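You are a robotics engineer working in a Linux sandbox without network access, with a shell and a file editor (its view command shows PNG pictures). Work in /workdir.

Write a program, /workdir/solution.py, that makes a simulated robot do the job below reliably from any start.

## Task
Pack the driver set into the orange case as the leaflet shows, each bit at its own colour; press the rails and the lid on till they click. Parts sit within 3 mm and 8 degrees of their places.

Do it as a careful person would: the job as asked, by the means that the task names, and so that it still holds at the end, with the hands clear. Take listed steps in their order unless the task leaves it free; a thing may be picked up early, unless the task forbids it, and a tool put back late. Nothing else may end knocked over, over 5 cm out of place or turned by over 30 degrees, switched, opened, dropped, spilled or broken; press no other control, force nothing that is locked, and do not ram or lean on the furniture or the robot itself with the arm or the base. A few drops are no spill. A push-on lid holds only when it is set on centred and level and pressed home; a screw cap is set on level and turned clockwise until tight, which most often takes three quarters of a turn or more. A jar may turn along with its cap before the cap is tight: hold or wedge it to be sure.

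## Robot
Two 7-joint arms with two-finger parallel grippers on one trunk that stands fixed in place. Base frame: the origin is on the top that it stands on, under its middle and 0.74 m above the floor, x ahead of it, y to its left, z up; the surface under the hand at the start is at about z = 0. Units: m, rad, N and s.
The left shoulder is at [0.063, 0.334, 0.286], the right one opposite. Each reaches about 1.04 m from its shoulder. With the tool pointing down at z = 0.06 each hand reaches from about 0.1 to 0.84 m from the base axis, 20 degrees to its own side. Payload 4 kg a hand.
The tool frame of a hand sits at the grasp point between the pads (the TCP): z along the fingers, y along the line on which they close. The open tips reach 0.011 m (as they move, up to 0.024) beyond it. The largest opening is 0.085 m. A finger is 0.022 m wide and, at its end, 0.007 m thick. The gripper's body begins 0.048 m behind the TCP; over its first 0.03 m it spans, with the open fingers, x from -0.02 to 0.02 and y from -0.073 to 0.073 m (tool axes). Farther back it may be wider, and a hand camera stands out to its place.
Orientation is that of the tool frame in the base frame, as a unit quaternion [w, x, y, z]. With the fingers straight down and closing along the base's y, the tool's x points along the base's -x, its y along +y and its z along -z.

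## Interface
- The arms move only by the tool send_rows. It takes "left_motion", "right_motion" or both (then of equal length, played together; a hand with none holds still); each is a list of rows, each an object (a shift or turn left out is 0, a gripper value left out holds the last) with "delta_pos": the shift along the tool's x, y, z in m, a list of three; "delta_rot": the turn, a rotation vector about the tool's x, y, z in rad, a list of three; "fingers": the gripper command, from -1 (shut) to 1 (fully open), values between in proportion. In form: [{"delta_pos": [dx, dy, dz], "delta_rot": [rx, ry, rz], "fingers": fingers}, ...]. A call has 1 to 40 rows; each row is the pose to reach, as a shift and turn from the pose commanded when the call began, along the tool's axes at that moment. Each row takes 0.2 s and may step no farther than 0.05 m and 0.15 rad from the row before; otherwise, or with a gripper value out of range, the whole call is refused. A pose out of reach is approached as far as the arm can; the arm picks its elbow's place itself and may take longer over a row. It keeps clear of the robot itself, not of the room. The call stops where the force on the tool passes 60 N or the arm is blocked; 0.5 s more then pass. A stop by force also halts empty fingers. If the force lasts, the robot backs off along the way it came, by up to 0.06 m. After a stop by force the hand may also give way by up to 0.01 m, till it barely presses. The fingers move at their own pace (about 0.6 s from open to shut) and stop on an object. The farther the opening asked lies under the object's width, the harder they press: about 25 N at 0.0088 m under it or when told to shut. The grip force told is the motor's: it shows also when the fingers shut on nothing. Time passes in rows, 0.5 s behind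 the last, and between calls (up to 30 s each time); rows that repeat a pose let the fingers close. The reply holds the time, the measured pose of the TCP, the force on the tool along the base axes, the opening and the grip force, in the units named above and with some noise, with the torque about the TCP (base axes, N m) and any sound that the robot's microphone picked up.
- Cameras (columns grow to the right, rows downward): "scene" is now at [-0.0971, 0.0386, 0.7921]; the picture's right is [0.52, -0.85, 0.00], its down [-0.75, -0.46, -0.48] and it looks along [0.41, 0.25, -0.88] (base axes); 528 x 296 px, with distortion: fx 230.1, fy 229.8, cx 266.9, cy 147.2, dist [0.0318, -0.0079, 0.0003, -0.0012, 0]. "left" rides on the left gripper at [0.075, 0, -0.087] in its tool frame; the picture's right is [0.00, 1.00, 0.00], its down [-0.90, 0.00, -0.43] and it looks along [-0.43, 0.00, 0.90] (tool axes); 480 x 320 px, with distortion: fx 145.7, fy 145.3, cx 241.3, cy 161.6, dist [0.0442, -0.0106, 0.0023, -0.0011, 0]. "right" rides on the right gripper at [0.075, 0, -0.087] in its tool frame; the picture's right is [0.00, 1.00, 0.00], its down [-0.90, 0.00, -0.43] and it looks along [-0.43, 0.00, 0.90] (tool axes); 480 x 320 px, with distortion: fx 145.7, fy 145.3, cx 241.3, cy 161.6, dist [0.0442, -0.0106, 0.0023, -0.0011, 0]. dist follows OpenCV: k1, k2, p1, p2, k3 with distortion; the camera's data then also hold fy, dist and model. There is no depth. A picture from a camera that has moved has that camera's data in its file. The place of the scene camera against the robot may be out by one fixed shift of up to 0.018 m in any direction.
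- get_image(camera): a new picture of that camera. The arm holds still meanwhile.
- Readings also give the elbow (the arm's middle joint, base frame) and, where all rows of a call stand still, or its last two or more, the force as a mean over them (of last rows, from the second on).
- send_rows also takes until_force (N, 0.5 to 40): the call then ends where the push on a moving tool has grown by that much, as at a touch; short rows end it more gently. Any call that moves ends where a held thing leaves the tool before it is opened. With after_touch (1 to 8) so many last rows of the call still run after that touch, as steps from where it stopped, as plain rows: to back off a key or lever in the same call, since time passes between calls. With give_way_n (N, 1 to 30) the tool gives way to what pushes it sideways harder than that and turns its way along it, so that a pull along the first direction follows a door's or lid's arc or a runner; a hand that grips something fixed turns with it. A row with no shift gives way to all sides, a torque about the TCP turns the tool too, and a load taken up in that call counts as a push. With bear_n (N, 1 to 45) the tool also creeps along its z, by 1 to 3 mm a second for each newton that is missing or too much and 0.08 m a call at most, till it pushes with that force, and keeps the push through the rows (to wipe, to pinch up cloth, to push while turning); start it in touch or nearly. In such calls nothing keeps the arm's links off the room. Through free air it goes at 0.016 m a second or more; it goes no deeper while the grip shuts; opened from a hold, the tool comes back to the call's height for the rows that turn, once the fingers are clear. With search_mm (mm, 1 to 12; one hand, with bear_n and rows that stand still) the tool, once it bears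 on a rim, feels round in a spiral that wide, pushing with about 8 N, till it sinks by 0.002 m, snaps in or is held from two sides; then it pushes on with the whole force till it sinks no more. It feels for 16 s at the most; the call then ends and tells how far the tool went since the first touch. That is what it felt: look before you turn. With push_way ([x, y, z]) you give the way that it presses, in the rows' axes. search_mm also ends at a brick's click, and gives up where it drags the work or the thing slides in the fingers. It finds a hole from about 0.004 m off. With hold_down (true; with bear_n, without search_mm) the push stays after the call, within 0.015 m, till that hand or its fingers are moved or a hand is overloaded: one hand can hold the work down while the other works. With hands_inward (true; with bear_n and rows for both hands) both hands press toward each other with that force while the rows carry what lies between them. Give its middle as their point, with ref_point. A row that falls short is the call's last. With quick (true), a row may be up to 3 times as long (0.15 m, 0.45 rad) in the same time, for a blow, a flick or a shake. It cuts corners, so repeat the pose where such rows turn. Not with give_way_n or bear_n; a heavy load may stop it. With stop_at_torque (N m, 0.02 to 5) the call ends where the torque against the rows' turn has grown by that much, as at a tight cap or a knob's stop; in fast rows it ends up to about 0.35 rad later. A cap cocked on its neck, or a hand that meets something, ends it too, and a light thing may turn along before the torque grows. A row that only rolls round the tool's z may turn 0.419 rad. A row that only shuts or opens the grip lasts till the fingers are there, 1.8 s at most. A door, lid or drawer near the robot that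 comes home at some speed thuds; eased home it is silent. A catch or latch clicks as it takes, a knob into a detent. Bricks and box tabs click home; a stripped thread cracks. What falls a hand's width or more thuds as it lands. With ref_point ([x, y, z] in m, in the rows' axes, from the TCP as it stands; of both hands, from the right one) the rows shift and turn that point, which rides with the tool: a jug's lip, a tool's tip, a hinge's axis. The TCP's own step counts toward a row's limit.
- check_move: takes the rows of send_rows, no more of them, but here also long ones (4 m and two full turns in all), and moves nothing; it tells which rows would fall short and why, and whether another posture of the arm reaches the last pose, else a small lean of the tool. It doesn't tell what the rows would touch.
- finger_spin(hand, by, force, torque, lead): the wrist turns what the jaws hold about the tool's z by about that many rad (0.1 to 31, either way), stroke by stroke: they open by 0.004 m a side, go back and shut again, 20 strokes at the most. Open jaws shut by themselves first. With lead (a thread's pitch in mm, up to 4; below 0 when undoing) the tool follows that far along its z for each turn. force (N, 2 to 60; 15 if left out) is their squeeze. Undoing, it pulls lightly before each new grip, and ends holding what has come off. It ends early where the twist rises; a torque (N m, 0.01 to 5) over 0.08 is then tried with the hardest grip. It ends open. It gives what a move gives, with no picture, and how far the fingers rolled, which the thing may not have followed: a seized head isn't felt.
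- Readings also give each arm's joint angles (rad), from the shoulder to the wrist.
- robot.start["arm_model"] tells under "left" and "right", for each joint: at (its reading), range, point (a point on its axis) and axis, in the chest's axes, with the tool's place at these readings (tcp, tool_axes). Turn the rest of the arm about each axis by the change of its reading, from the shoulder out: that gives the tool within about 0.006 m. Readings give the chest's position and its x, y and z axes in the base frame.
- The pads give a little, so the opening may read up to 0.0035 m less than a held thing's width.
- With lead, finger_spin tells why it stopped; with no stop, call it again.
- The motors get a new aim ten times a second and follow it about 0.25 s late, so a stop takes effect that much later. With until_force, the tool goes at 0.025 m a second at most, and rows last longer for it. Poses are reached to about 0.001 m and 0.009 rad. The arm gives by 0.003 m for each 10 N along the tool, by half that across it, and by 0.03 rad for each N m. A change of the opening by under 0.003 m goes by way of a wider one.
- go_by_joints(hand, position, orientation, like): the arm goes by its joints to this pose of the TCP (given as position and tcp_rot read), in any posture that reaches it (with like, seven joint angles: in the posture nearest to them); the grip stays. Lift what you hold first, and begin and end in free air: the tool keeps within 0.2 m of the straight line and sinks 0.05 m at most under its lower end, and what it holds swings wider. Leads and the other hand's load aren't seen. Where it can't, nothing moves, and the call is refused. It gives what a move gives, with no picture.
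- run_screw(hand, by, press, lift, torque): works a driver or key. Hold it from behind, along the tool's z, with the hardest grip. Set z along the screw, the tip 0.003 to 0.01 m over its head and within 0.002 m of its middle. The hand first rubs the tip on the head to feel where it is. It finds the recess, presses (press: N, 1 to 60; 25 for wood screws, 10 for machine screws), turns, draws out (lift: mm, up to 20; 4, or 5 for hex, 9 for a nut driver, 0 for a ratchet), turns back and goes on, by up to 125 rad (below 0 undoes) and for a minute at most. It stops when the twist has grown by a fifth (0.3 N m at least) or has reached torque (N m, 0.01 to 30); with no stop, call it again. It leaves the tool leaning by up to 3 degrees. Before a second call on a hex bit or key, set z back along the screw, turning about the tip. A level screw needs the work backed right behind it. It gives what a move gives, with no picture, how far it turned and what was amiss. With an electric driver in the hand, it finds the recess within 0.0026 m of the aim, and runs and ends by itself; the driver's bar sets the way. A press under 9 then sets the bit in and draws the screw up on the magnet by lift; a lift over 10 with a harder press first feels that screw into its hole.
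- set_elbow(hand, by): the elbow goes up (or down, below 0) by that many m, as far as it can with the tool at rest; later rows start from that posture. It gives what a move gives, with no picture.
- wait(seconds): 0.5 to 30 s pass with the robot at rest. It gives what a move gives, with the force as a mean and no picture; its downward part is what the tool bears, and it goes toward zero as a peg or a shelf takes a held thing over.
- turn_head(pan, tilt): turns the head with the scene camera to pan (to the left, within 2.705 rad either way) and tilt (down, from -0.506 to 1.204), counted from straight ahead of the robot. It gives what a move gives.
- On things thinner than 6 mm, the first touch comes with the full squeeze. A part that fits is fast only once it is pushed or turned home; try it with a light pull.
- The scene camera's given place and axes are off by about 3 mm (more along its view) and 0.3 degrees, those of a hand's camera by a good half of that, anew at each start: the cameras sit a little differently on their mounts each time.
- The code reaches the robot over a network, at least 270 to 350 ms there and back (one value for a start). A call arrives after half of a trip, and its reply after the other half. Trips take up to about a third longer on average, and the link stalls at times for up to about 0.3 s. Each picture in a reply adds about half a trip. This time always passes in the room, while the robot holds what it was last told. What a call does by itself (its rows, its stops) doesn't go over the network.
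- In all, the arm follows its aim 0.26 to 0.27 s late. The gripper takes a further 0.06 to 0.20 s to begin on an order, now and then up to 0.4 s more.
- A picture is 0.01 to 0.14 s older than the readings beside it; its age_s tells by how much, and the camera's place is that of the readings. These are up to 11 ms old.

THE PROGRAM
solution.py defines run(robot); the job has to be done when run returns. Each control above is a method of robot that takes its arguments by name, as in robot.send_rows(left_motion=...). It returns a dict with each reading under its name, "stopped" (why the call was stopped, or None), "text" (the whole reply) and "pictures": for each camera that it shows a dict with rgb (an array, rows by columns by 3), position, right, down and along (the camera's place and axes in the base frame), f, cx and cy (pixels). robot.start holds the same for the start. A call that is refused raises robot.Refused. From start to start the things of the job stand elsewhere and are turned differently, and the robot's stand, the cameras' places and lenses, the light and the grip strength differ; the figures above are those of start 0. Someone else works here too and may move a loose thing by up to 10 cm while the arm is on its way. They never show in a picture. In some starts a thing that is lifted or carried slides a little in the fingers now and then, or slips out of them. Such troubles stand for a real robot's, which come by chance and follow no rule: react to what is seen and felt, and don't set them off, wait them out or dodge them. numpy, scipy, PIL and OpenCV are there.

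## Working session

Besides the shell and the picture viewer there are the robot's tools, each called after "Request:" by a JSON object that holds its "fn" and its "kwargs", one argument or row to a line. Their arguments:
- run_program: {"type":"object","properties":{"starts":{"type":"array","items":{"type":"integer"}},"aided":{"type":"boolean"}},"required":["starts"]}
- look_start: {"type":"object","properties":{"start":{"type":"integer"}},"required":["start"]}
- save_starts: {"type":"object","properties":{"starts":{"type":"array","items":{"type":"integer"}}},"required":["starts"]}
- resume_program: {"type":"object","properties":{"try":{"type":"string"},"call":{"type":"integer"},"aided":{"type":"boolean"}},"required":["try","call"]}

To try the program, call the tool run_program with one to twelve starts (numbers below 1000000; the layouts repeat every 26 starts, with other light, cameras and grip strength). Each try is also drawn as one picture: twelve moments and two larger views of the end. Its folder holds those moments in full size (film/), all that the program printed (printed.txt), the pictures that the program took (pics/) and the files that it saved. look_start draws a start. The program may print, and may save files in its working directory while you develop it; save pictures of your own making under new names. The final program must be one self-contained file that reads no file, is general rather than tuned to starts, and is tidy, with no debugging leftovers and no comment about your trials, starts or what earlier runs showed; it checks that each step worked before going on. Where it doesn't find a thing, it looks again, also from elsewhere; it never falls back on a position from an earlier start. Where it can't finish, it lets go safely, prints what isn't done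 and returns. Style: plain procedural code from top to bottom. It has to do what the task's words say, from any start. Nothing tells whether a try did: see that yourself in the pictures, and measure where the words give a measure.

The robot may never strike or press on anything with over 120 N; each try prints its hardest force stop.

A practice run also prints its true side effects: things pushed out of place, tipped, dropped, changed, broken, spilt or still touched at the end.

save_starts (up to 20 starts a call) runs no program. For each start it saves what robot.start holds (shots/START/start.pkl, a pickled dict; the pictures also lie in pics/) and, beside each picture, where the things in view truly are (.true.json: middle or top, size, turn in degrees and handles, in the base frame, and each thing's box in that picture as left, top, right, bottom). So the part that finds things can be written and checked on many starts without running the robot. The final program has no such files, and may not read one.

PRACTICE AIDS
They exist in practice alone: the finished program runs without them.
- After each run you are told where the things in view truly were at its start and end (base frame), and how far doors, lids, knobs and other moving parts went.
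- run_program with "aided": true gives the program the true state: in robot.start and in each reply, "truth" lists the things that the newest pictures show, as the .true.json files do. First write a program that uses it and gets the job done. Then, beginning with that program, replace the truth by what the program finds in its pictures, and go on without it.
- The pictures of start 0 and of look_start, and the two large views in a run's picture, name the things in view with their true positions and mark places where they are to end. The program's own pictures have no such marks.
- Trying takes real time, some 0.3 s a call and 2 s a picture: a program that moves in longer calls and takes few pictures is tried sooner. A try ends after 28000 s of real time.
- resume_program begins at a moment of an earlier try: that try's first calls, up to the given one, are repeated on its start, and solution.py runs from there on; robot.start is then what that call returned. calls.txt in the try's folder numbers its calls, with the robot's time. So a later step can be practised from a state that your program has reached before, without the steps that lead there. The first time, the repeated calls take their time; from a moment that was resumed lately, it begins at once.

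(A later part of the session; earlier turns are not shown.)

```bash
cd /workdir && ls && wc -l src/*.py harness.py dev.py exp4.py exp3.py && cat src/s1_shapes.py
```

```text
cam.py
dev.py
exp3.py
exp4.py
harness.py
lib0.py
lib1.py
lib2.py
pics
runs
shots
solution.py
src
start0
sum9.py
t1.py
t10.py
t11.py
t12.py
t13.py
t14.py
t15.py
t2.py
t3.py
t4.py
t5.py
t6.py
t7.py
t8.py
t9.py
tmp
up.py
  103 src/s1_shapes.py
  278 src/s2_vision.py
  264 src/s3_motion.py
   93 src/s4_find.py
   35 harness.py
   42 dev.py
   47 exp4.py
   80 exp3.py
  942 total
"""Pack the driver set into the orange case and press the lid on."""
import functools
import itertools

import cv2
import numpy as np
from scipy.ndimage import percentile_filter
from scipy.optimize import least_squares, linear_sum_assignment
from scipy.spatial.transform import Rotation

# ---------------------------------------------------------------- the things
# A pose is (x, y, z of the foot, yaw). Shapes are given in mm, all else in m.

WOOD, FOAM, BLACK = (160, 135, 100), (78, 77, 73), (35, 33, 32)
ORANGE, SHADE, STEEL = (205, 115, 58), (30, 14, 6), (160, 158, 150)
MIRRORED = (130, 110, 82)  # steel that mirrors the bench
BIT_COLOURS = {
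    "red": (160, 58, 45), "orange": (190, 105, 45), "yellow": (190, 160, 45),
    "green": (62, 115, 55), "blue": (55, 80, 135), "purple": (105, 65, 125),
    "white": (200, 195, 180), "pink": (195, 115, 130),
}
# socket: (width across the flats of its hole, outer diameter)
SOCKETS = {"socket 8": (8, 13), "socket 10": (10, 15), "socket 12": (12, 17.5),
           "socket 14": (14, 20), "socket 17": (17, 23)}
# rail: (length, its colours from the square end to the round one)
RAILS = {"long rail": (104, ("red", "orange", "yellow", "green", "blue")),
         "short rail": (64, ("purple", "white", "pink"))}
# In the leaflet's order: part -> (what takes it, x, y, z of its foot there, depth of the pocket)
PLACES = {
    "long rail": ("case", -36.5, 54, 10, 10), "short rail": ("case", 56, 54, 10, 10),
    "ratchet": ("case", 0, -19, 14, 6), "driver": ("case", -1, -52, 14, 6),
    "socket 8": ("case", -76, 16, 10, 10), "socket 10": ("case", -50, 16, 10, 10),
    "socket 12": ("case", -22, 16, 10, 10), "socket 14": ("case", 8, 16, 10, 10),
    "socket 17": ("case", 41, 16, 10, 10), "extension": ("case", 74, 16, 10, 10),
    "red": ("long rail", -40, 0, 10, 12), "orange": ("long rail", -20, 0, 10, 12),
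    "yellow": ("long rail", 0, 0, 10, 12), "green": ("long rail", 20, 0, 10, 12),
    "blue": ("long rail", 40, 0, 10, 12), "purple": ("short rail", -20, 0, 10, 12),
    "white": ("short rail", 0, 0, 10, 12), "pink": ("short rail", 20, 0, 10, 12),
    "lid": ("case", 0, 0, 10, 10),
}


def oblong(x0, x1, width, y=0):
    return np.array([(x0, y - width / 2), (x1, y - width / 2), (x1, y + width / 2), (x0, y + width / 2)])


def disc(x, diameter, y=0, sides=24):
    turn = np.arange(sides) * 2 * np.pi / sides
    return np.c_[x + diameter / 2 * np.cos(turn), y + diameter / 2 * np.sin(turn)]


def tongue(x0, x1, width, y=0):
    """An oblong whose end at x1 is bevelled."""
    return np.r_[oblong(x0, x1 - 0.25 * width, width, y), oblong(x0, x1, 0.45 * width, y)]


def prism(outline, *levels):
    return np.vstack([np.c_[outline, np.full(len(outline), z)] for z in levels]) / 1000


def rod(x0, x1, diameter, z, sides=16):
    return prism(disc(0, diameter, z, sides), x0, x1)[:, [2, 0, 1]]


def build_shapes():
    """Each thing as convex solids in painting order: (colour, corners[, a rim it is seen through])."""
    pockets = [(tongue(-89, 16.5, 21.5, 54), 10), (tongue(23.5, 89, 21.5, 54), 10), (disc(74, 12.5, 16), 10),
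               (disc(-50, 27, -19), 14), (np.r_[oblong(-45, -40, 13.5, -19), tongue(50, 63.5, 17, -19)], 14),
               (oblong(-65, 21, 21.5, -52), 14), (oblong(0, 62, 9.5, -52), 14)]
    pockets += [(disc(PLACES[name][1], outer + 1.5, 16), 10) for name, (_, outer) in SOCKETS.items()]
    shapes = {"case": [((150, 70, 20), prism(oblong(-98, 98, 150), 0, 10)),
                       (ORANGE, prism(oblong(-98, 98, 150), 10)),
                       (BLACK, prism(oblong(-94.5, 94.5, 143), 10, 20)),
                       (FOAM, prism(oblong(-94.5, 94.5, 143), 20))]}
    shapes["case"] += [(SHADE, prism(outline, 20)) for outline, _ in pockets]
    shapes["case"] += [(ORANGE, prism(outline, floor), prism(outline, 20)) for outline, floor in pockets]
    for name, (length, colours) in RAILS.items():
        body = tongue(-length / 2, length / 2, 20)
        shapes[name] = [(BLACK, prism(body, 0, 22)), ((58, 55, 50), prism(body, 22))]
        for colour in colours:
            shapes[name] += [(BIT_COLOURS[colour], prism(disc(PLACES[colour][1], 16.5), 22)),
                             (BLACK, prism(disc(PLACES[colour][1], 8.5), 22))]
    shapes["ratchet"] = [(STEEL, prism(oblong(-45, -9, 10.5), 10)), (STEEL, prism(disc(-50, 24.5), 13)),
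                         ((175, 58, 46), prism(np.r_[oblong(-9, 0, 13.5), tongue(50, 62.5, 16)], 0, 13)),
                         (FOAM, prism(disc(-50, 17), 14)), (STEEL, prism(oblong(-53.3, -46.7, 6.6), 23))]
    shapes["driver"] = [(STEEL, rod(20, 62, 8, 11)),
                        ((45, 100, 90), np.r_[rod(-59, 17, 25, 11, 6), rod(-62, 20, 18, 11, 6)])]
    for name, (flats, outer) in SOCKETS.items():
        shapes[name] = [(MIRRORED, prism(disc(0, outer), 0, 27)), (STEEL, prism(disc(0, outer), 27)),
                        ((50, 46, 40), prism(disc(0, 1.06 * flats), 27))]
    shapes["extension"] = [(STEEL, prism(disc(0, 13), 30)), (STEEL, prism(disc(0, 7.5), 30, 54))]
    for name, colour in BIT_COLOURS.items():
        shapes[name] = [(MIRRORED, prism(disc(0, 7), 0, 11)), (colour, prism(disc(0, 12), 11, 31)),
                        (MIRRORED, prism(disc(0, 6), 31, 50))]
    shapes["block"] = [(WOOD, prism(oblong(-108, 108, 44), 0, 18))]
    shapes["lid"] = [((118, 110, 85), prism(oblong(-98, 98, 150), 0, 68)), ((55, 50, 38), prism(oblong(-98, 98, 150), 0)),
                     ((110, 99, 72), prism(oblong(-95, 95, 144), 0)), ((50, 48, 46), prism(oblong(-36, 36, 14), 68, 91))]
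    return shapes


SHAPES = build_shapes()
LEAFLET_LEAN = 0.61
BENCH = np.array([(-0.02, -0.7), (0.76, 0.76)])  # corners of the part of the bench within reach
```

```bash
cd /workdir && cat src/s2_vision.py
```

```text
# ---------------------------------------------------------------- geometry


def wrap(angle):
    return (angle + np.pi) % (2 * np.pi) - np.pi


def about_z(yaw):
    c, s = np.cos(yaw), np.sin(yaw)
    return np.array([[c, -s, 0], [s, c, 0], [0, 0, 1]])


def to_world(pose, points):
    return np.asarray(points) @ about_z(pose[3]).T + pose[:3]


def to_local(pose, points):
    return (np.asarray(points) - pose[:3]) @ about_z(pose[3])


def raster(low, high, level, cell):
    """Points of a level plane between two corners; columns run along x and rows along y."""
    x, y = np.meshgrid(np.arange(low[0], high[0], cell), np.arange(low[1], high[1], cell))
    return np.dstack([x, y, np.full_like(x, level)])


# ---------------------------------------------------------------- pictures


def features(rgb):
    """Lightness, red against green and yellow against blue; each is zero on lit wood."""
    red, green, blue = np.moveaxis(np.float32(rgb) / np.float32(WOOD), -1, 0)
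    root = np.sqrt((red + 2 * green + blue) / 4 + 0.1)
    return np.stack([root - np.float32(1.1 ** 0.5), (red - green) / root, ((red + green) / 2 - blue) / root], -1)


def make_view(picture, camera):
    """A picture with its camera's data, its colours balanced on the bench's wood."""
    rgb = np.float32(picture["rgb"]) + 2
    red, blue = np.log(rgb[..., 0] / rgb[..., 1]), np.log(rgb[..., 2] / rgb[..., 1])
    warm = (rgb[..., 1] > 60) & (rgb[..., 0] < 250) & (red - blue > 0.15) & (red < 0.4)
    counts, reds, blues = np.histogram2d(red[warm], blue[warm], 50, [[-0.1, 0.4], [-0.6, 0]])
    i, j = np.unravel_index(cv2.GaussianBlur(counts, (0, 0), 2).argmax(), counts.shape)
    wood = warm & (abs(red - reds[i] - 0.005) < 0.04) & (abs(blue - blues[j] - 0.006) < 0.08)
    if wood.any():
        rgb *= np.float32(WOOD) / np.median(rgb[wood], 0)
    return {"camera": camera, "rgb": rgb, "eye": np.array(picture["position"], float),
            "axes": np.array([picture["right"], picture["down"], picture["along"]], float),
            "focal": np.array([picture["f"], picture.get("fy", picture["f"])]),
            "centre": np.array([picture["cx"], picture["cy"]]), "dist": picture.get("dist", np.zeros(5))}


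def remount(view, mount):
    """The view with its camera shifted (mount[:3]) and turned (mount[3:]) along its own axes."""
    turn = Rotation.from_rotvec(mount[3:]).as_matrix()
    return {**view, "eye": view["eye"] + mount[:3] @ view["axes"], "axes": turn.T @ view["axes"]}


def project(view, points):
    """Pixels of points, and whether the picture shows them."""
    ahead = (points - view["eye"]) @ view["axes"].T
    depth = np.maximum(ahead[..., 2], 1e-3)
    x, y = np.clip(ahead[..., 0] / depth, -1.8, 1.8), np.clip(ahead[..., 1] / depth, -1.3, 1.3)
    k1, k2, p1, p2, k3 = view["dist"]
    r = x * x + y * y
    gain = 1 + r * (k1 + r * (k2 + r * k3))
    pixels = np.stack([x * gain + 2 * p1 * x * y + p2 * (r + 2 * x * x),
                       y * gain + p1 * (r + 2 * y * y) + 2 * p2 * x * y], -1) * view["focal"] + view["centre"]
    rows, columns = view["rgb"].shape[:2]
    shown = ((pixels > 1) & (pixels < (columns - 2, rows - 2))).all(-1)
    if "range" in view:
        shown &= depth < view["range"][np.int32((y + 1.31) * 50), np.int32((x + 1.81) * 50)]
    return np.float32(pixels), shown


def sample(view, points):
    pixels, shown = project(view, points)
    return np.maximum(cv2.remap(view["rgb"], pixels, None, cv2.INTER_CUBIC), 0), shown


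def cast(points, eye, level):
    """Where points appear on a level plane when seen from the eye."""
    return (eye + (points - eye) * ((level - eye[2]) / (points[:, 2] - eye[2]))[:, None])[:, :2]


def paint(solids, eye, plane, ground=WOOD):
    """How solids look from the eye, drawn on a raster of their own frame."""
    cell = plane[0, 1, 0] - plane[0, 0, 0]
    canvas = np.full((3 * plane.shape[0], 3 * plane.shape[1], 3), ground, np.uint8)
    for colour, *corners in solids:
        hulls = [cv2.convexHull(np.float32((cast(c, eye, plane[0, 0, 2]) - plane[0, 0, :2]) * 3 / cell + 1))
                 for c in corners]
        hull = hulls[0] if len(hulls) == 1 else cv2.intersectConvexConvex(*hulls)[1]
        if hull is not None and np.isfinite(hull).all():
            cv2.fillPoly(canvas, [np.int32(np.round(hull))], colour)
    return cv2.resize(np.float32(canvas), plane.shape[1::-1], interpolation=cv2.INTER_AREA)


def match_edges(view, solids, pose, reach, ground=WOOD):
    """Slide the painted thing's edges across the picture's, up to `reach` pixels to each side.

    Gives for each edge point its place and normal, the ray along which it was found and how alike it looked.
    """
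    eye = to_local(pose, view["eye"])
    corners = np.vstack([solid[1] for solid in solids])
    level = corners[:, 2].mean()
    cell = np.linalg.norm(eye - (0, 0, level)) / view["focal"][0] / 3
    outline = cast(corners, eye, level)
    half, slide = 6, int(3 * reach)
    plane = raster(outline.min(0) - 12 * cell, outline.max(0) + 12 * cell, level, cell)
    drawing = paint(solids, eye, plane, ground)
    rows, columns = np.nonzero(cv2.Canny(np.uint8(drawing), 30, 60))
    rows, columns = rows[::1 + len(rows) // 900], columns[::1 + len(rows) // 900]
    sharp = cv2.GaussianBlur(drawing, (0, 0), 1.2)
    gx, gy = (cv2.Sobel(sharp, -1, *order)[rows, columns] for order in ((1, 0), (0, 1)))
    angle = np.arctan2(2 * (gx * gy).sum(1), (gx * gx - gy * gy).sum(1)) / 2
    normals = np.c_[np.cos(angle), np.sin(angle), 0 * angle]
    points = plane[rows, columns]
    lines = points[:, None] + normals[:, None] * cell * np.arange(-half - slide, half + slide + 1)[:, None]
    cells = np.float32((lines[:, slide:-slide, :2] - plane[0, 0, :2]) / cell)
    expected = np.diff(features(cv2.remap(cv2.GaussianBlur(drawing, (0, 0), 1.8), cells, None, cv2.INTER_LINEAR)), axis=1)
    colours, shown = sample(view, to_world(pose, lines))
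    seen = np.lib.stride_tricks.sliding_window_view(np.diff(features(colours), axis=1), 2 * half, axis=1)
    power = (expected ** 2).sum((1, 2))[:, None] + 1e-9
    alike = np.einsum("nkc,nsck->ns", expected, seen) / np.sqrt(power * ((seen ** 2).sum((2, 3)) + 0.1 * power))
    shifts = np.arange(-slide, slide + 1)
    best = (alike * (1 - 0.3 * (shifts / slide) ** 2))[:, 1:-1].argmax(1) + 1
    before, peak, after = (alike[np.arange(len(best)), best + k] for k in (-1, 0, 1))
    shift = shifts[best] + np.clip((after - before) / np.maximum(4 * peak - 2 * before - 2 * after, 1e-6), -1, 1)
    rays = (to_world(pose, points + normals * cell * shift[:, None]) - view["eye"]) @ view["axes"].T
    keep = shown.all(1)
    return {"points": points[keep], "normals": normals[keep], "rays": rays[keep], "pixel": 3 * cell,
            "weights": np.clip(2 * peak[keep] - 0.8, 0, 1), "alike": alike[keep, slide], "share": keep.mean()}


def edge_errors(view, edges, pose):
    """Weighted distances, in pixels, of matched edges from where the pose puts them."""
    eye = to_local(pose, view["eye"])
    rays = edges["rays"] @ view["axes"] @ about_z(pose[3])
    found = eye + rays * ((edges["points"][:, 2] - eye[2]) / rays[:, 2])[:, None]
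    return edges["weights"] * ((found - edges["points"]) * edges["normals"]).sum(1) / edges["pixel"]


def fit(views, solids, pose, free=(0, 1, 3), ground=WOOD, reaches=(4, 2, 1)):
    """Refine the free entries of a pose on the views; also tell how well the thing matches there (up to 1)."""
    pose = np.array(pose, float)
    steps = np.diag([0.001, 0.001, 0.001, 0.02])[list(free)]
    for reach in reaches:
        matches = [match_edges(view, solids, pose, reach, ground) for view in views]

        def errors(change):
            return np.concatenate([edge_errors(view, edges, pose + change @ steps)
                                   for view, edges in zip(views, matches)] + [0.1 * change])

        pose = pose + least_squares(errors, np.zeros(len(free)), loss="soft_l1", f_scale=0.3, ftol=1e-4).x @ steps
    alike = np.concatenate([edges["alike"] for edges in matches])
    return pose, alike.mean() if max(edges["share"] for edges in matches) > 0.2 else 0.0


def fit_mount(views, solids, pose):
    """The error of a hand camera's mount that makes its views of one thing agree."""
    steps = np.array([0.001, 0.001, 0.0005, 0.02] + [0.002] * 3 + [0.003] * 3)
    values = np.r_[pose, np.zeros(6)]
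    prior = np.array([0, 0, 10, 0, 1, 1, 1, 1, 1, 1])
    for reach in (5, 2, 1):
        matches = [match_edges(remount(view, values[4:]), solids, values[:4], reach) for view in views]

        def errors(scaled):
            trial = scaled * steps
            return np.concatenate([edge_errors(remount(view, trial[4:]), edges, trial[:4])
                                   for view, edges in zip(views, matches)] + [prior * scaled])

        values = least_squares(errors, values / steps, loss="soft_l1", f_scale=0.3).x * steps
    return values[4:], values[:4]


def mosaic(views, plane):
    """The plane's colours, each taken from the views that see it most steeply, and where any does."""
    total, weights = np.float32(WOOD) * 1e-6, 1e-6
    for view in views:
        colours, shown = sample(view, plane)
        offset = view["eye"] - plane
        steep = offset[..., 2] / np.linalg.norm(offset, axis=-1)
        weight = cv2.blur(np.float32(cv2.erode(np.uint8(shown), np.ones((9, 9)))), (9, 9)) * steep ** 16
        total, weights = total + colours * weight[..., None], weights + weight[..., None]
    return np.float32(total / weights), weights[..., 0] > 1e-4


def detail(rgb, width):
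    values = features(rgb)
    return values - cv2.GaussianBlur(values, (0, 0), width)


def likeness_map(views, solids, plane, yaws, ground=WOOD):
    """How much each place of the plane looks like the thing from above, and at which of the yaws."""
    cell = plane[0, 1, 0] - plane[0, 0, 0]
    eye = np.array([0, 0, np.median([view["eye"][2] for view in views])])
    size = np.linalg.norm(cast(np.vstack([solid[1] for solid in solids]), eye, plane[0, 0, 2]), axis=1).max()
    half = int(size / cell) + 5
    patch = raster([-half * cell] * 2, [(half + 0.5) * cell] * 2, plane[0, 0, 2], cell)
    colours, known = mosaic(views, plane)
    image = cv2.copyMakeBorder(detail(colours, 4), *[half] * 4, cv2.BORDER_CONSTANT)
    energy = (image ** 2).sum(-1)
    maps = []
    for yaw in yaws:
        turned = [(colour, *[c @ about_z(yaw).T for c in corners]) for colour, *corners in solids]
        template = detail(cv2.GaussianBlur(paint(turned, eye, patch, ground), (0, 0), 0.8), 4)
        power = (template ** 2).sum(-1)
        support = cv2.dilate(np.float32(power > 0.004 * power.max()), np.ones((3, 3)))
        maps.append(cv2.matchTemplate(image, template, cv2.TM_CCORR) / np.sqrt(
            power.sum() * (cv2.matchTemplate(energy, support, cv2.TM_CCORR) + 0.2 * power.sum())))
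    return np.max(maps, 0) * known, np.array(yaws)[np.argmax(maps, 0)]


def oddity_map(views, plane, levels):
    """How surely something small stands at each place: at these levels it differs from its surroundings in all views."""
    total, weights = 0, 0.15
    for view in views:
        rgb = np.uint8(np.clip(0.8 * cv2.GaussianBlur(view["rgb"], (0, 0), 0.8), 0, 255))
        odd = np.linalg.norm((features(rgb) - features(cv2.medianBlur(rgb, 19))) * (0.5, 1, 1), axis=-1)
        odd = np.float32(cv2.GaussianBlur(odd, (0, 0), 0.8))
        values, shown = zip(*[sample({**view, "rgb": odd}, plane + level * UP) for level in levels])
        weight = np.all(shown, 0) * (view["eye"][2] / np.linalg.norm(view["eye"] - plane, axis=-1)) ** 5
        total, weights = total + weight * np.log(np.mean(values, 0) / 0.01 + 0.3), weights + weight
    values = cv2.GaussianBlur(np.float32(total / weights), (0, 0), 1)
    ring = cv2.circle(np.zeros((21, 21), np.uint8), (10, 10), 10, 1)
    return values - percentile_filter(values, 85, footprint=ring) / 2


def border_contrast(views, poses, inside, outside, channel):
    """For each pose, how much brighter one colour channel is at the inside points than at the outside ones."""
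    turns = np.array([about_z(yaw) for yaw in poses[:, 3]])
    total, count = 0, 0.2 * len(inside)
    for view in views:
        (bright, shown), (dim, also) = (sample(view, poses[:, None, :3] + points @ turns.transpose(0, 2, 1))
                                        for points in (inside, outside))
        step = np.log((bright[..., channel] + 10) / (dim[..., channel] + 10))
        total = total + (np.clip(step, -0.1, 0.25) * (shown & also)).sum(1)
        count = count + (shown & also).sum(1)
    return total / count / 0.25


def pose_grid(xs, ys, yaws):
    return np.array(list(itertools.product(xs, ys, [0], yaws)))


def leaflet_contrast(views, poses, width):
    """How well a leaning white sheet shows at each pose: the middle of its front edge, x pointing to its back."""
    def border(inset):
        along, up = np.linspace(-0.2, 0.2, 14), np.linspace(0.02, 0.3, 10)
        spots = [(y, inset) for y in along] + [(y, 0.32 - inset) for y in along]
        spots += [(side * (0.21 - inset), s) for s in up for side in (-1, 1)]
        return np.array([(s * np.sin(LEAFLET_LEAN), y, s * np.cos(LEAFLET_LEAN)) for y, s in spots])

    return border_contrast(views, poses, border(width), border(-width), 2)


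def refine_leaflet(views, pose):
    near = pose + pose_grid(*[np.linspace(-0.03, 0.03, 21)] * 2, np.linspace(-0.08, 0.08, 11))
    return near[leaflet_contrast(views, near, 0.005).argmax()]


def find_leaflets(views):
    poses = pose_grid(np.arange(0.3, 0.8, 0.015), np.arange(-1, 1, 0.015), np.linspace(-0.24, 0.24, 7))
    scores = leaflet_contrast(views, poses, 0.015)
    leaflets = []
    while scores.max() > 0.45:
        leaflets.append(refine_leaflet(views, poses[scores.argmax()]))
        scores[abs(poses[:, 1] - leaflets[-1][1]) < 0.4] = 0
    return leaflets


def find_wall(views, nearest):
    """Pose of the foot of the wall behind the bench, no nearer than given."""
    line = np.c_[np.zeros(60), np.linspace(-0.9, 0.9, 60), np.zeros(60)]
    poses = pose_grid(np.arange(nearest, nearest + 0.2, 0.004), [0], np.linspace(-0.2, 0.2, 41))
    return poses[border_contrast(views, poses, line - (0.008, 0, 0), line + (0.008, 0, 0), 0).argmax()]
```

```bash
cd /workdir && cat src/s3_motion.py
```

```text
# ---------------------------------------------------------------- the arms and the room

SHOULDERS = {"left": np.array([0.06, 0.33, 0.286]), "right": np.array([0.06, -0.33, 0.286])}
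UPPER_ARM, FOREARM, WRIST_TO_TCP = 0.4208, 0.3143, 0.3095
TCP_TO_TIP = 0.024
CAMERA_IN_TOOL = np.array([0.075, 0, -0.087])
CAMERA_AXES = np.array([(0, 1, 0), (-0.9026, 0, -0.4305), (-0.4305, 0, 0.9026)])  # right, down, along
UP = np.array([0, 0, 1.0])

# What is known during a run: the robot, its last readings, the poses of the things, and so on.
known = {}


def tool_axes(yaw, pitch=0.0):
    """Fingers down, the hand's camera looking along yaw; pitch swings the fingertips that way."""
    c, s = np.cos(pitch), np.sin(pitch)
    return about_z(yaw) @ np.array([[-c, 0, s], [0, 1, 0], [-s, 0, -c]])


def joints_for(hand, position, axes):
    """The joint angles of the elbow-up posture at a tool pose, or None if it is out of reach."""
    wrist = position - WRIST_TO_TCP * axes[:, 2] - SHOULDERS[hand]
    span = np.linalg.norm(wrist)
    if not 0.25 < span < 0.728 or np.hypot(*wrist[:2]) < 0.12:
        return None
    azimuth = np.arctan2(wrist[1], wrist[0])
    elbow = np.arccos((span ** 2 - UPPER_ARM ** 2 - FOREARM ** 2) / (2 * UPPER_ARM * FOREARM))
    shoulder = np.arccos(wrist[2] / span) - np.arctan2(FOREARM * np.sin(elbow), UPPER_ARM + FOREARM * np.cos(elbow))
    c, s = np.cos(shoulder + elbow), np.sin(shoulder + elbow)
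    rest = np.array([[c, 0, -s], [0, 1, 0], [s, 0, c]]) @ about_z(-azimuth) @ axes * (-1, -1, 1)
    side = np.sign(SHOULDERS[hand][1])
    joints = np.array([-side * azimuth, shoulder, 0, elbow, side * np.arctan2(rest[1, 2], rest[0, 2]),
                       np.arccos(np.clip(rest[2, 2], -1, 1)), side * np.arctan2(rest[2, 1], -rest[2, 0])])
    return joints if (abs(joints) < (2.3, 2.1, 1, 2.52, 2.0, 2.0, 2.92)).all() else None


def arm_at(hand, joints):
    """The tool's position and axes, and the places of the seven joints, at these joint angles."""
    model = known["robot"].start["arm_model"][hand]
    turn, shift, places = np.eye(3), np.array(known["readings"]["chest position"]), []
    for axis, point, angle in zip(np.array(model["axis"]), np.array(model["point"]), joints - model["at"]):
        places.append(turn @ point + shift)
        step = cv2.Rodrigues(axis * angle)[0]
        shift, turn = shift + turn @ (point - step @ point), turn @ step
    return turn @ model["tcp"] + shift, turn @ np.transpose(model["tool_axes"]), np.array(places)


def hand_balls(opening):
    """The hand as balls (x, y, z, radius) in the tool frame."""
    pad = opening / 2
    side = np.array([(0.0075, pad + 0.0035, 0.0205, 0.0035), (-0.0075, pad + 0.0035, 0.0205, 0.0035),
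                     (0.005, pad + 0.006, 0.008, 0.006), (-0.005, pad + 0.006, 0.008, 0.006),
                     (0, pad + 0.011, -0.012, 0.015), (0, 0.6 * pad + 0.028, -0.035, 0.018),
                     (0, 0.2 * pad + 0.046, -0.06, 0.021), (0, 0.02, -0.07, 0.023), (0.06, 0.026, -0.152, 0.028)])
    middle = [(0, 0, -0.115, 0.045), (-0.035, 0, -0.1, 0.023), (0.08, 0, -0.1, 0.024), (0.05, 0, -0.11, 0.025),
              (0, 0, -0.18, 0.048), (0, 0, -0.24, 0.048), (0, 0, -0.31, 0.055)]
    return np.vstack([side, side * (1, -1, 1, 1), middle])


def box_around(pose, corners):
    """A box as (centre, axes, half sizes, rounding) round corners given in the pose's frame."""
    low, high = corners.min(0), corners.max(0)
    return to_world(pose, (low + high) / 2), about_z(pose[3]), (high - low) / 2, 0.0


def robot_boxes():
    """The arms' columns and the camera mast."""
    boxes = [((0, 0, 0.01), np.eye(3), (0.03, 0.03, 0), 0.025), ((-0.01, 0, 0.07), np.eye(3), (0.06, 0.02, 0.05), 0.012),
             ((-0.07, 0, 0.45), np.eye(3), (0.05, 0, 0.35), 0.03)]
    for x, y, z in SHOULDERS.values():
        boxes += [((x, y, z / 2), np.eye(3), (0, 0, z / 2), 0.05), ((x, y, z), np.eye(3), (0, 0, 0.05), 0.072)]
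    return boxes


def room_boxes(leaflets, wall):
    boxes = [box_around(wall, np.array([(0, -2, -1), (1, 2, 2)]))]
    for pose in leaflets:
        lean = about_z(pose[3]) @ Rotation.from_euler("y", LEAFLET_LEAN).as_matrix()
        boxes += [(pose[:3] + lean @ (0.08, 0, 0.16), lean, (0.08, 0.21, 0.162), 0.004)]
    return boxes


def obstacles(*but):
    """All that the hand must keep clear of, except the named things, as arrays of boxes."""
    boxes = known["fixed"] + known["clutter"]
    for name, pose in known["poses"].items():
        if name not in but:
            solids = [solid[1] for solid in shape_of(name)]
            boxes = boxes + [box_around(pose, corners) for corners in (solids if name == "lid" else [np.vstack(solids)])]
    return [np.array(column, float) for column in zip(*boxes)]


def distances(boxes, points):
    """How far each point is from the nearest box."""
    centres, axes, halves, roundings = boxes
    out = abs(np.einsum("pbi,bij->pbj", points[:, None] - centres, axes)) - halves
    return (np.linalg.norm(np.maximum(out, 0), axis=2) + np.minimum(out.max(2), 0) - roundings).min(1)


def clearance(boxes, position, axes, balls):
    """The least room round the hand; the fingers themselves may come right down to the bench."""
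    centres = position + balls[:, :3] @ axes.T
    over_bench = (centres[:, 2] - balls[:, 3])[balls[:, 3] > 0.016]
    return min((distances(boxes, centres) - balls[:, 3]).min(), over_bench.min())


# ---------------------------------------------------------------- moving


def note(reply):
    known["readings"].update(reply)
    return reply


def reading(hand, what):
    return np.array(known["readings"][f"{hand}_{what}"], float)


def tool_pose(hand):
    return reading(hand, "position"), Rotation.from_quat(np.roll(reading(hand, "tcp_rot"), -1)).as_matrix()


def glide(hand, position=None, opening=None, step=0.02, hold=0, **options):
    """Move the tool along a straight line, set the fingers' opening, and stay for `hold` more rows."""
    start, axes = known["aims"][hand]
    position = start if position is None else position
    count = max(1, int(np.ceil(np.linalg.norm(position - start) / step)))
    rows = [{"delta_pos": list((position - start) @ axes * min(1, (row + 1) / count))} for row in range(count + hold)]
    if opening is not None:
        rows[0]["fingers"] = float(np.clip(opening / 0.0425 - 1, -1, 1))
    reply = note(known["robot"].send_rows(**{f"{hand}_motion": rows}, **options))
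    if reply["stopped"] and "row's line" in reply["stopped"]:
        way = position - start
        position = start + way * ((reading(hand, "position") - start) @ way) / (way @ way + 1e-12)
    elif reply["stopped"] or "bear_n" in options:
        position = reading(hand, "position")
    known["aims"][hand] = position, axes
    return reply


def swing(hand, position, axes):
    """One move by the joints; tells whether the tool got there."""
    robot = known["robot"]
    try:
        reply = note(robot.go_by_joints(hand=hand, position=list(position), like=list(joints_for(hand, position, axes)),
                                        orientation=list(np.roll(Rotation.from_matrix(axes).as_quat(), 1))))
    except robot.Refused:
        return False
    known["aims"][hand] = tool_pose(hand) if reply["stopped"] else (position, axes)
    return not reply["stopped"]


def swing_room(hand, start, end, boxes, balls):
    """The least room that hand and forearm have on the way between two postures, the ends left out."""
    room = np.inf
    for share in np.linspace(0, 1, 4 + int(abs(end - start)[:6].max() / 0.03 + abs(end - start)[6] / 0.2))[1:-1]:
        position, axes, places = arm_at(hand, start + share * (end - start))
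        forearm = np.linspace(places[3], places[5], 6)
        room = min(room, clearance(boxes, position, axes, balls), distances(boxes, forearm).min() - 0.055)
    return room


def raised(hand, position, axes, by):
    """A tool pose higher up, drawn toward the shoulder where the arm would not reach it."""
    wrist = position + by * UP - WRIST_TO_TCP * axes[:, 2] - SHOULDERS[hand]
    spare = 1 - np.sqrt(max(0.72 ** 2 - wrist[2] ** 2, 0)) / np.hypot(*wrist[:2])
    return position + by * UP - max(spare, 0) * wrist * (1, 1, 0), axes


def park(hand):
    side = np.sign(SHOULDERS[hand][1])
    position = np.array([0.06, 0.68 * side, 0.32])
    return np.linalg.norm(reading(hand, "position") - position) < 0.02 or route(hand, position, tool_axes(-side * np.pi / 2))


def route(hand, position, axes):
    """Take the hand, and what it holds, to a pose by the lowest way that has room."""
    boxes = obstacles(known["held"])
    balls = np.vstack([hand_balls(reading(hand, "gripper_width")), known["load"]])
    here, start = tool_pose(hand), reading(hand, "joint angles")
    wanted = min(0.02, clearance(boxes, *here, balls) - 0.004, clearance(boxes, position, axes, balls) - 0.004)
    ways = [[]]
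    for by in (0.04, 0.08, 0.14, 0.22, 0.3):
        first, last = raised(hand, *here, by), raised(hand, position, axes, by)
        ways += [[first], [last], [first, last]]
        for yaw in (2.0, np.pi, -2.0):
            middle = SHOULDERS[hand] * (1, 0.6, 0) + (0.26, 0, 0.14 + by), tool_axes(yaw)
            ways += [[middle], [first, middle, last]]
    for way in ways:
        stops = way + [(position, axes)]
        postures = [start] + [joints_for(hand, *stop) for stop in stops]
        if all(posture is not None for posture in postures) and all(
                swing_room(hand, a, b, boxes, balls) >= wanted for a, b in zip(postures, postures[1:])):
            return all(swing(hand, *stop) for stop in stops)
    return False


def travel(hand, position, axes):
    """Like route, after the other arm has got out of the way."""
    known["hand"] = hand
    return park("left" if hand == "right" else "right") and route(hand, position, axes)


def effort(hand, joints):
    """A small cost for changing hands and for turning the joints far."""
    return 0.4 * (hand != known["hand"]) + 0.05 * abs(joints - reading(hand, "joint angles")).max()


# ---------------------------------------------------------------- looking


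def clear_range(view, gap):
    """How deep a hand camera sees in each direction, past its fingers and up to the fixed things."""
    rays = raster((-1.8, -1.3), (1.81, 1.31), 1, 0.02)
    x, y = abs(rays[..., 0]), rays[..., 1]
    depth = np.where((y < 0.06 + 0.5 * np.maximum(x - 0.6, 0)) | ((y < 0.3) & (x < (gap / 2 - 0.003) / 0.135)), 9.0, 0)
    for centre, axes, half, rounding in known["fixed"]:
        start, way = (view["eye"] - centre) @ axes, rays @ view["axes"] @ axes + 1e-12
        faces = [(side * np.add(half, 0.9 * rounding) - start) / way for side in (-1, 1)]
        enters, leaves = np.minimum(*faces).max(-1), np.maximum(*faces).min(-1)
        depth = np.where((0 < enters) & (enters < leaves), np.minimum(depth, enters + 0.025), depth)
    return depth


def snap(camera):
    """A new view. A hand camera's reported place is first brought in line with the hand's own readings."""
    picture = known["robot"].get_image(camera=camera)["pictures"][camera]
    view = make_view(picture, camera)
    if camera == "scene":
        return view
    position, axes = tool_pose(camera)
    known["biases"][camera].append(np.r_[position + axes @ CAMERA_IN_TOOL - view["eye"],
                                         Rotation.from_matrix(axes @ CAMERA_AXES.T @ view["axes"]).as_rotvec()])
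    bias = np.median(known["biases"][camera], 0)
    view.update(eye=view["eye"] + bias[:3], axes=Rotation.from_rotvec(bias[3:]).apply(view["axes"]))
    view["range"] = clear_range(view, 0 if known["held"] else reading(camera, "gripper_width"))
    return remount(view, known["mounts"][camera])


def look_at(point, distance, hand=None, yaw=None, slant=0.08):
    """A hand camera's view of a point from as steeply above as there is room for; hand and yaw are wishes."""
    boxes = obstacles(known["held"])
    options = []
    for arm, turn, pitch, tip, aside in itertools.product(
            [known["hand"]] if known["held"] else SHOULDERS, np.arange(-5, 7) * np.pi / 6,
            (0, -0.3, 0.3, -0.6, 0.6), (slant, 0.3), (0, -0.3, 0.3)):
        axes = tool_axes(turn + (yaw or 0), pitch)
        sight = axes @ (-tip, aside, 1) / np.linalg.norm((tip, aside, 1))
        position = point - distance * sight - axes @ CAMERA_IN_TOOL
        position = position - sight * max(0.105 - position[2], 0) / -sight[2]
        joints = joints_for(arm, position, axes)
        if joints is not None:
            cost = 2.5 * np.arccos(-sight[2]) + 2 * abs(pitch) + effort(arm, joints)
            cost += (hand not in (None, arm)) * 3 + (yaw is not None) * 0.9 * abs(turn)
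            options.append((cost, arm, position, axes, sight))
    for _, arm, position, axes, sight in sorted(options, key=lambda option: option[0]):
        balls = np.vstack([hand_balls(reading(arm, "gripper_width")), known["load"]])
        line_of_sight = point - np.linspace(0.08, distance, 8)[:, None] * sight
        if clearance(boxes, position, axes, balls) > 0.015 and distances(boxes, line_of_sight).min() > 0.01:
            if travel(arm, position, axes):
                return snap(arm)
    return None
```

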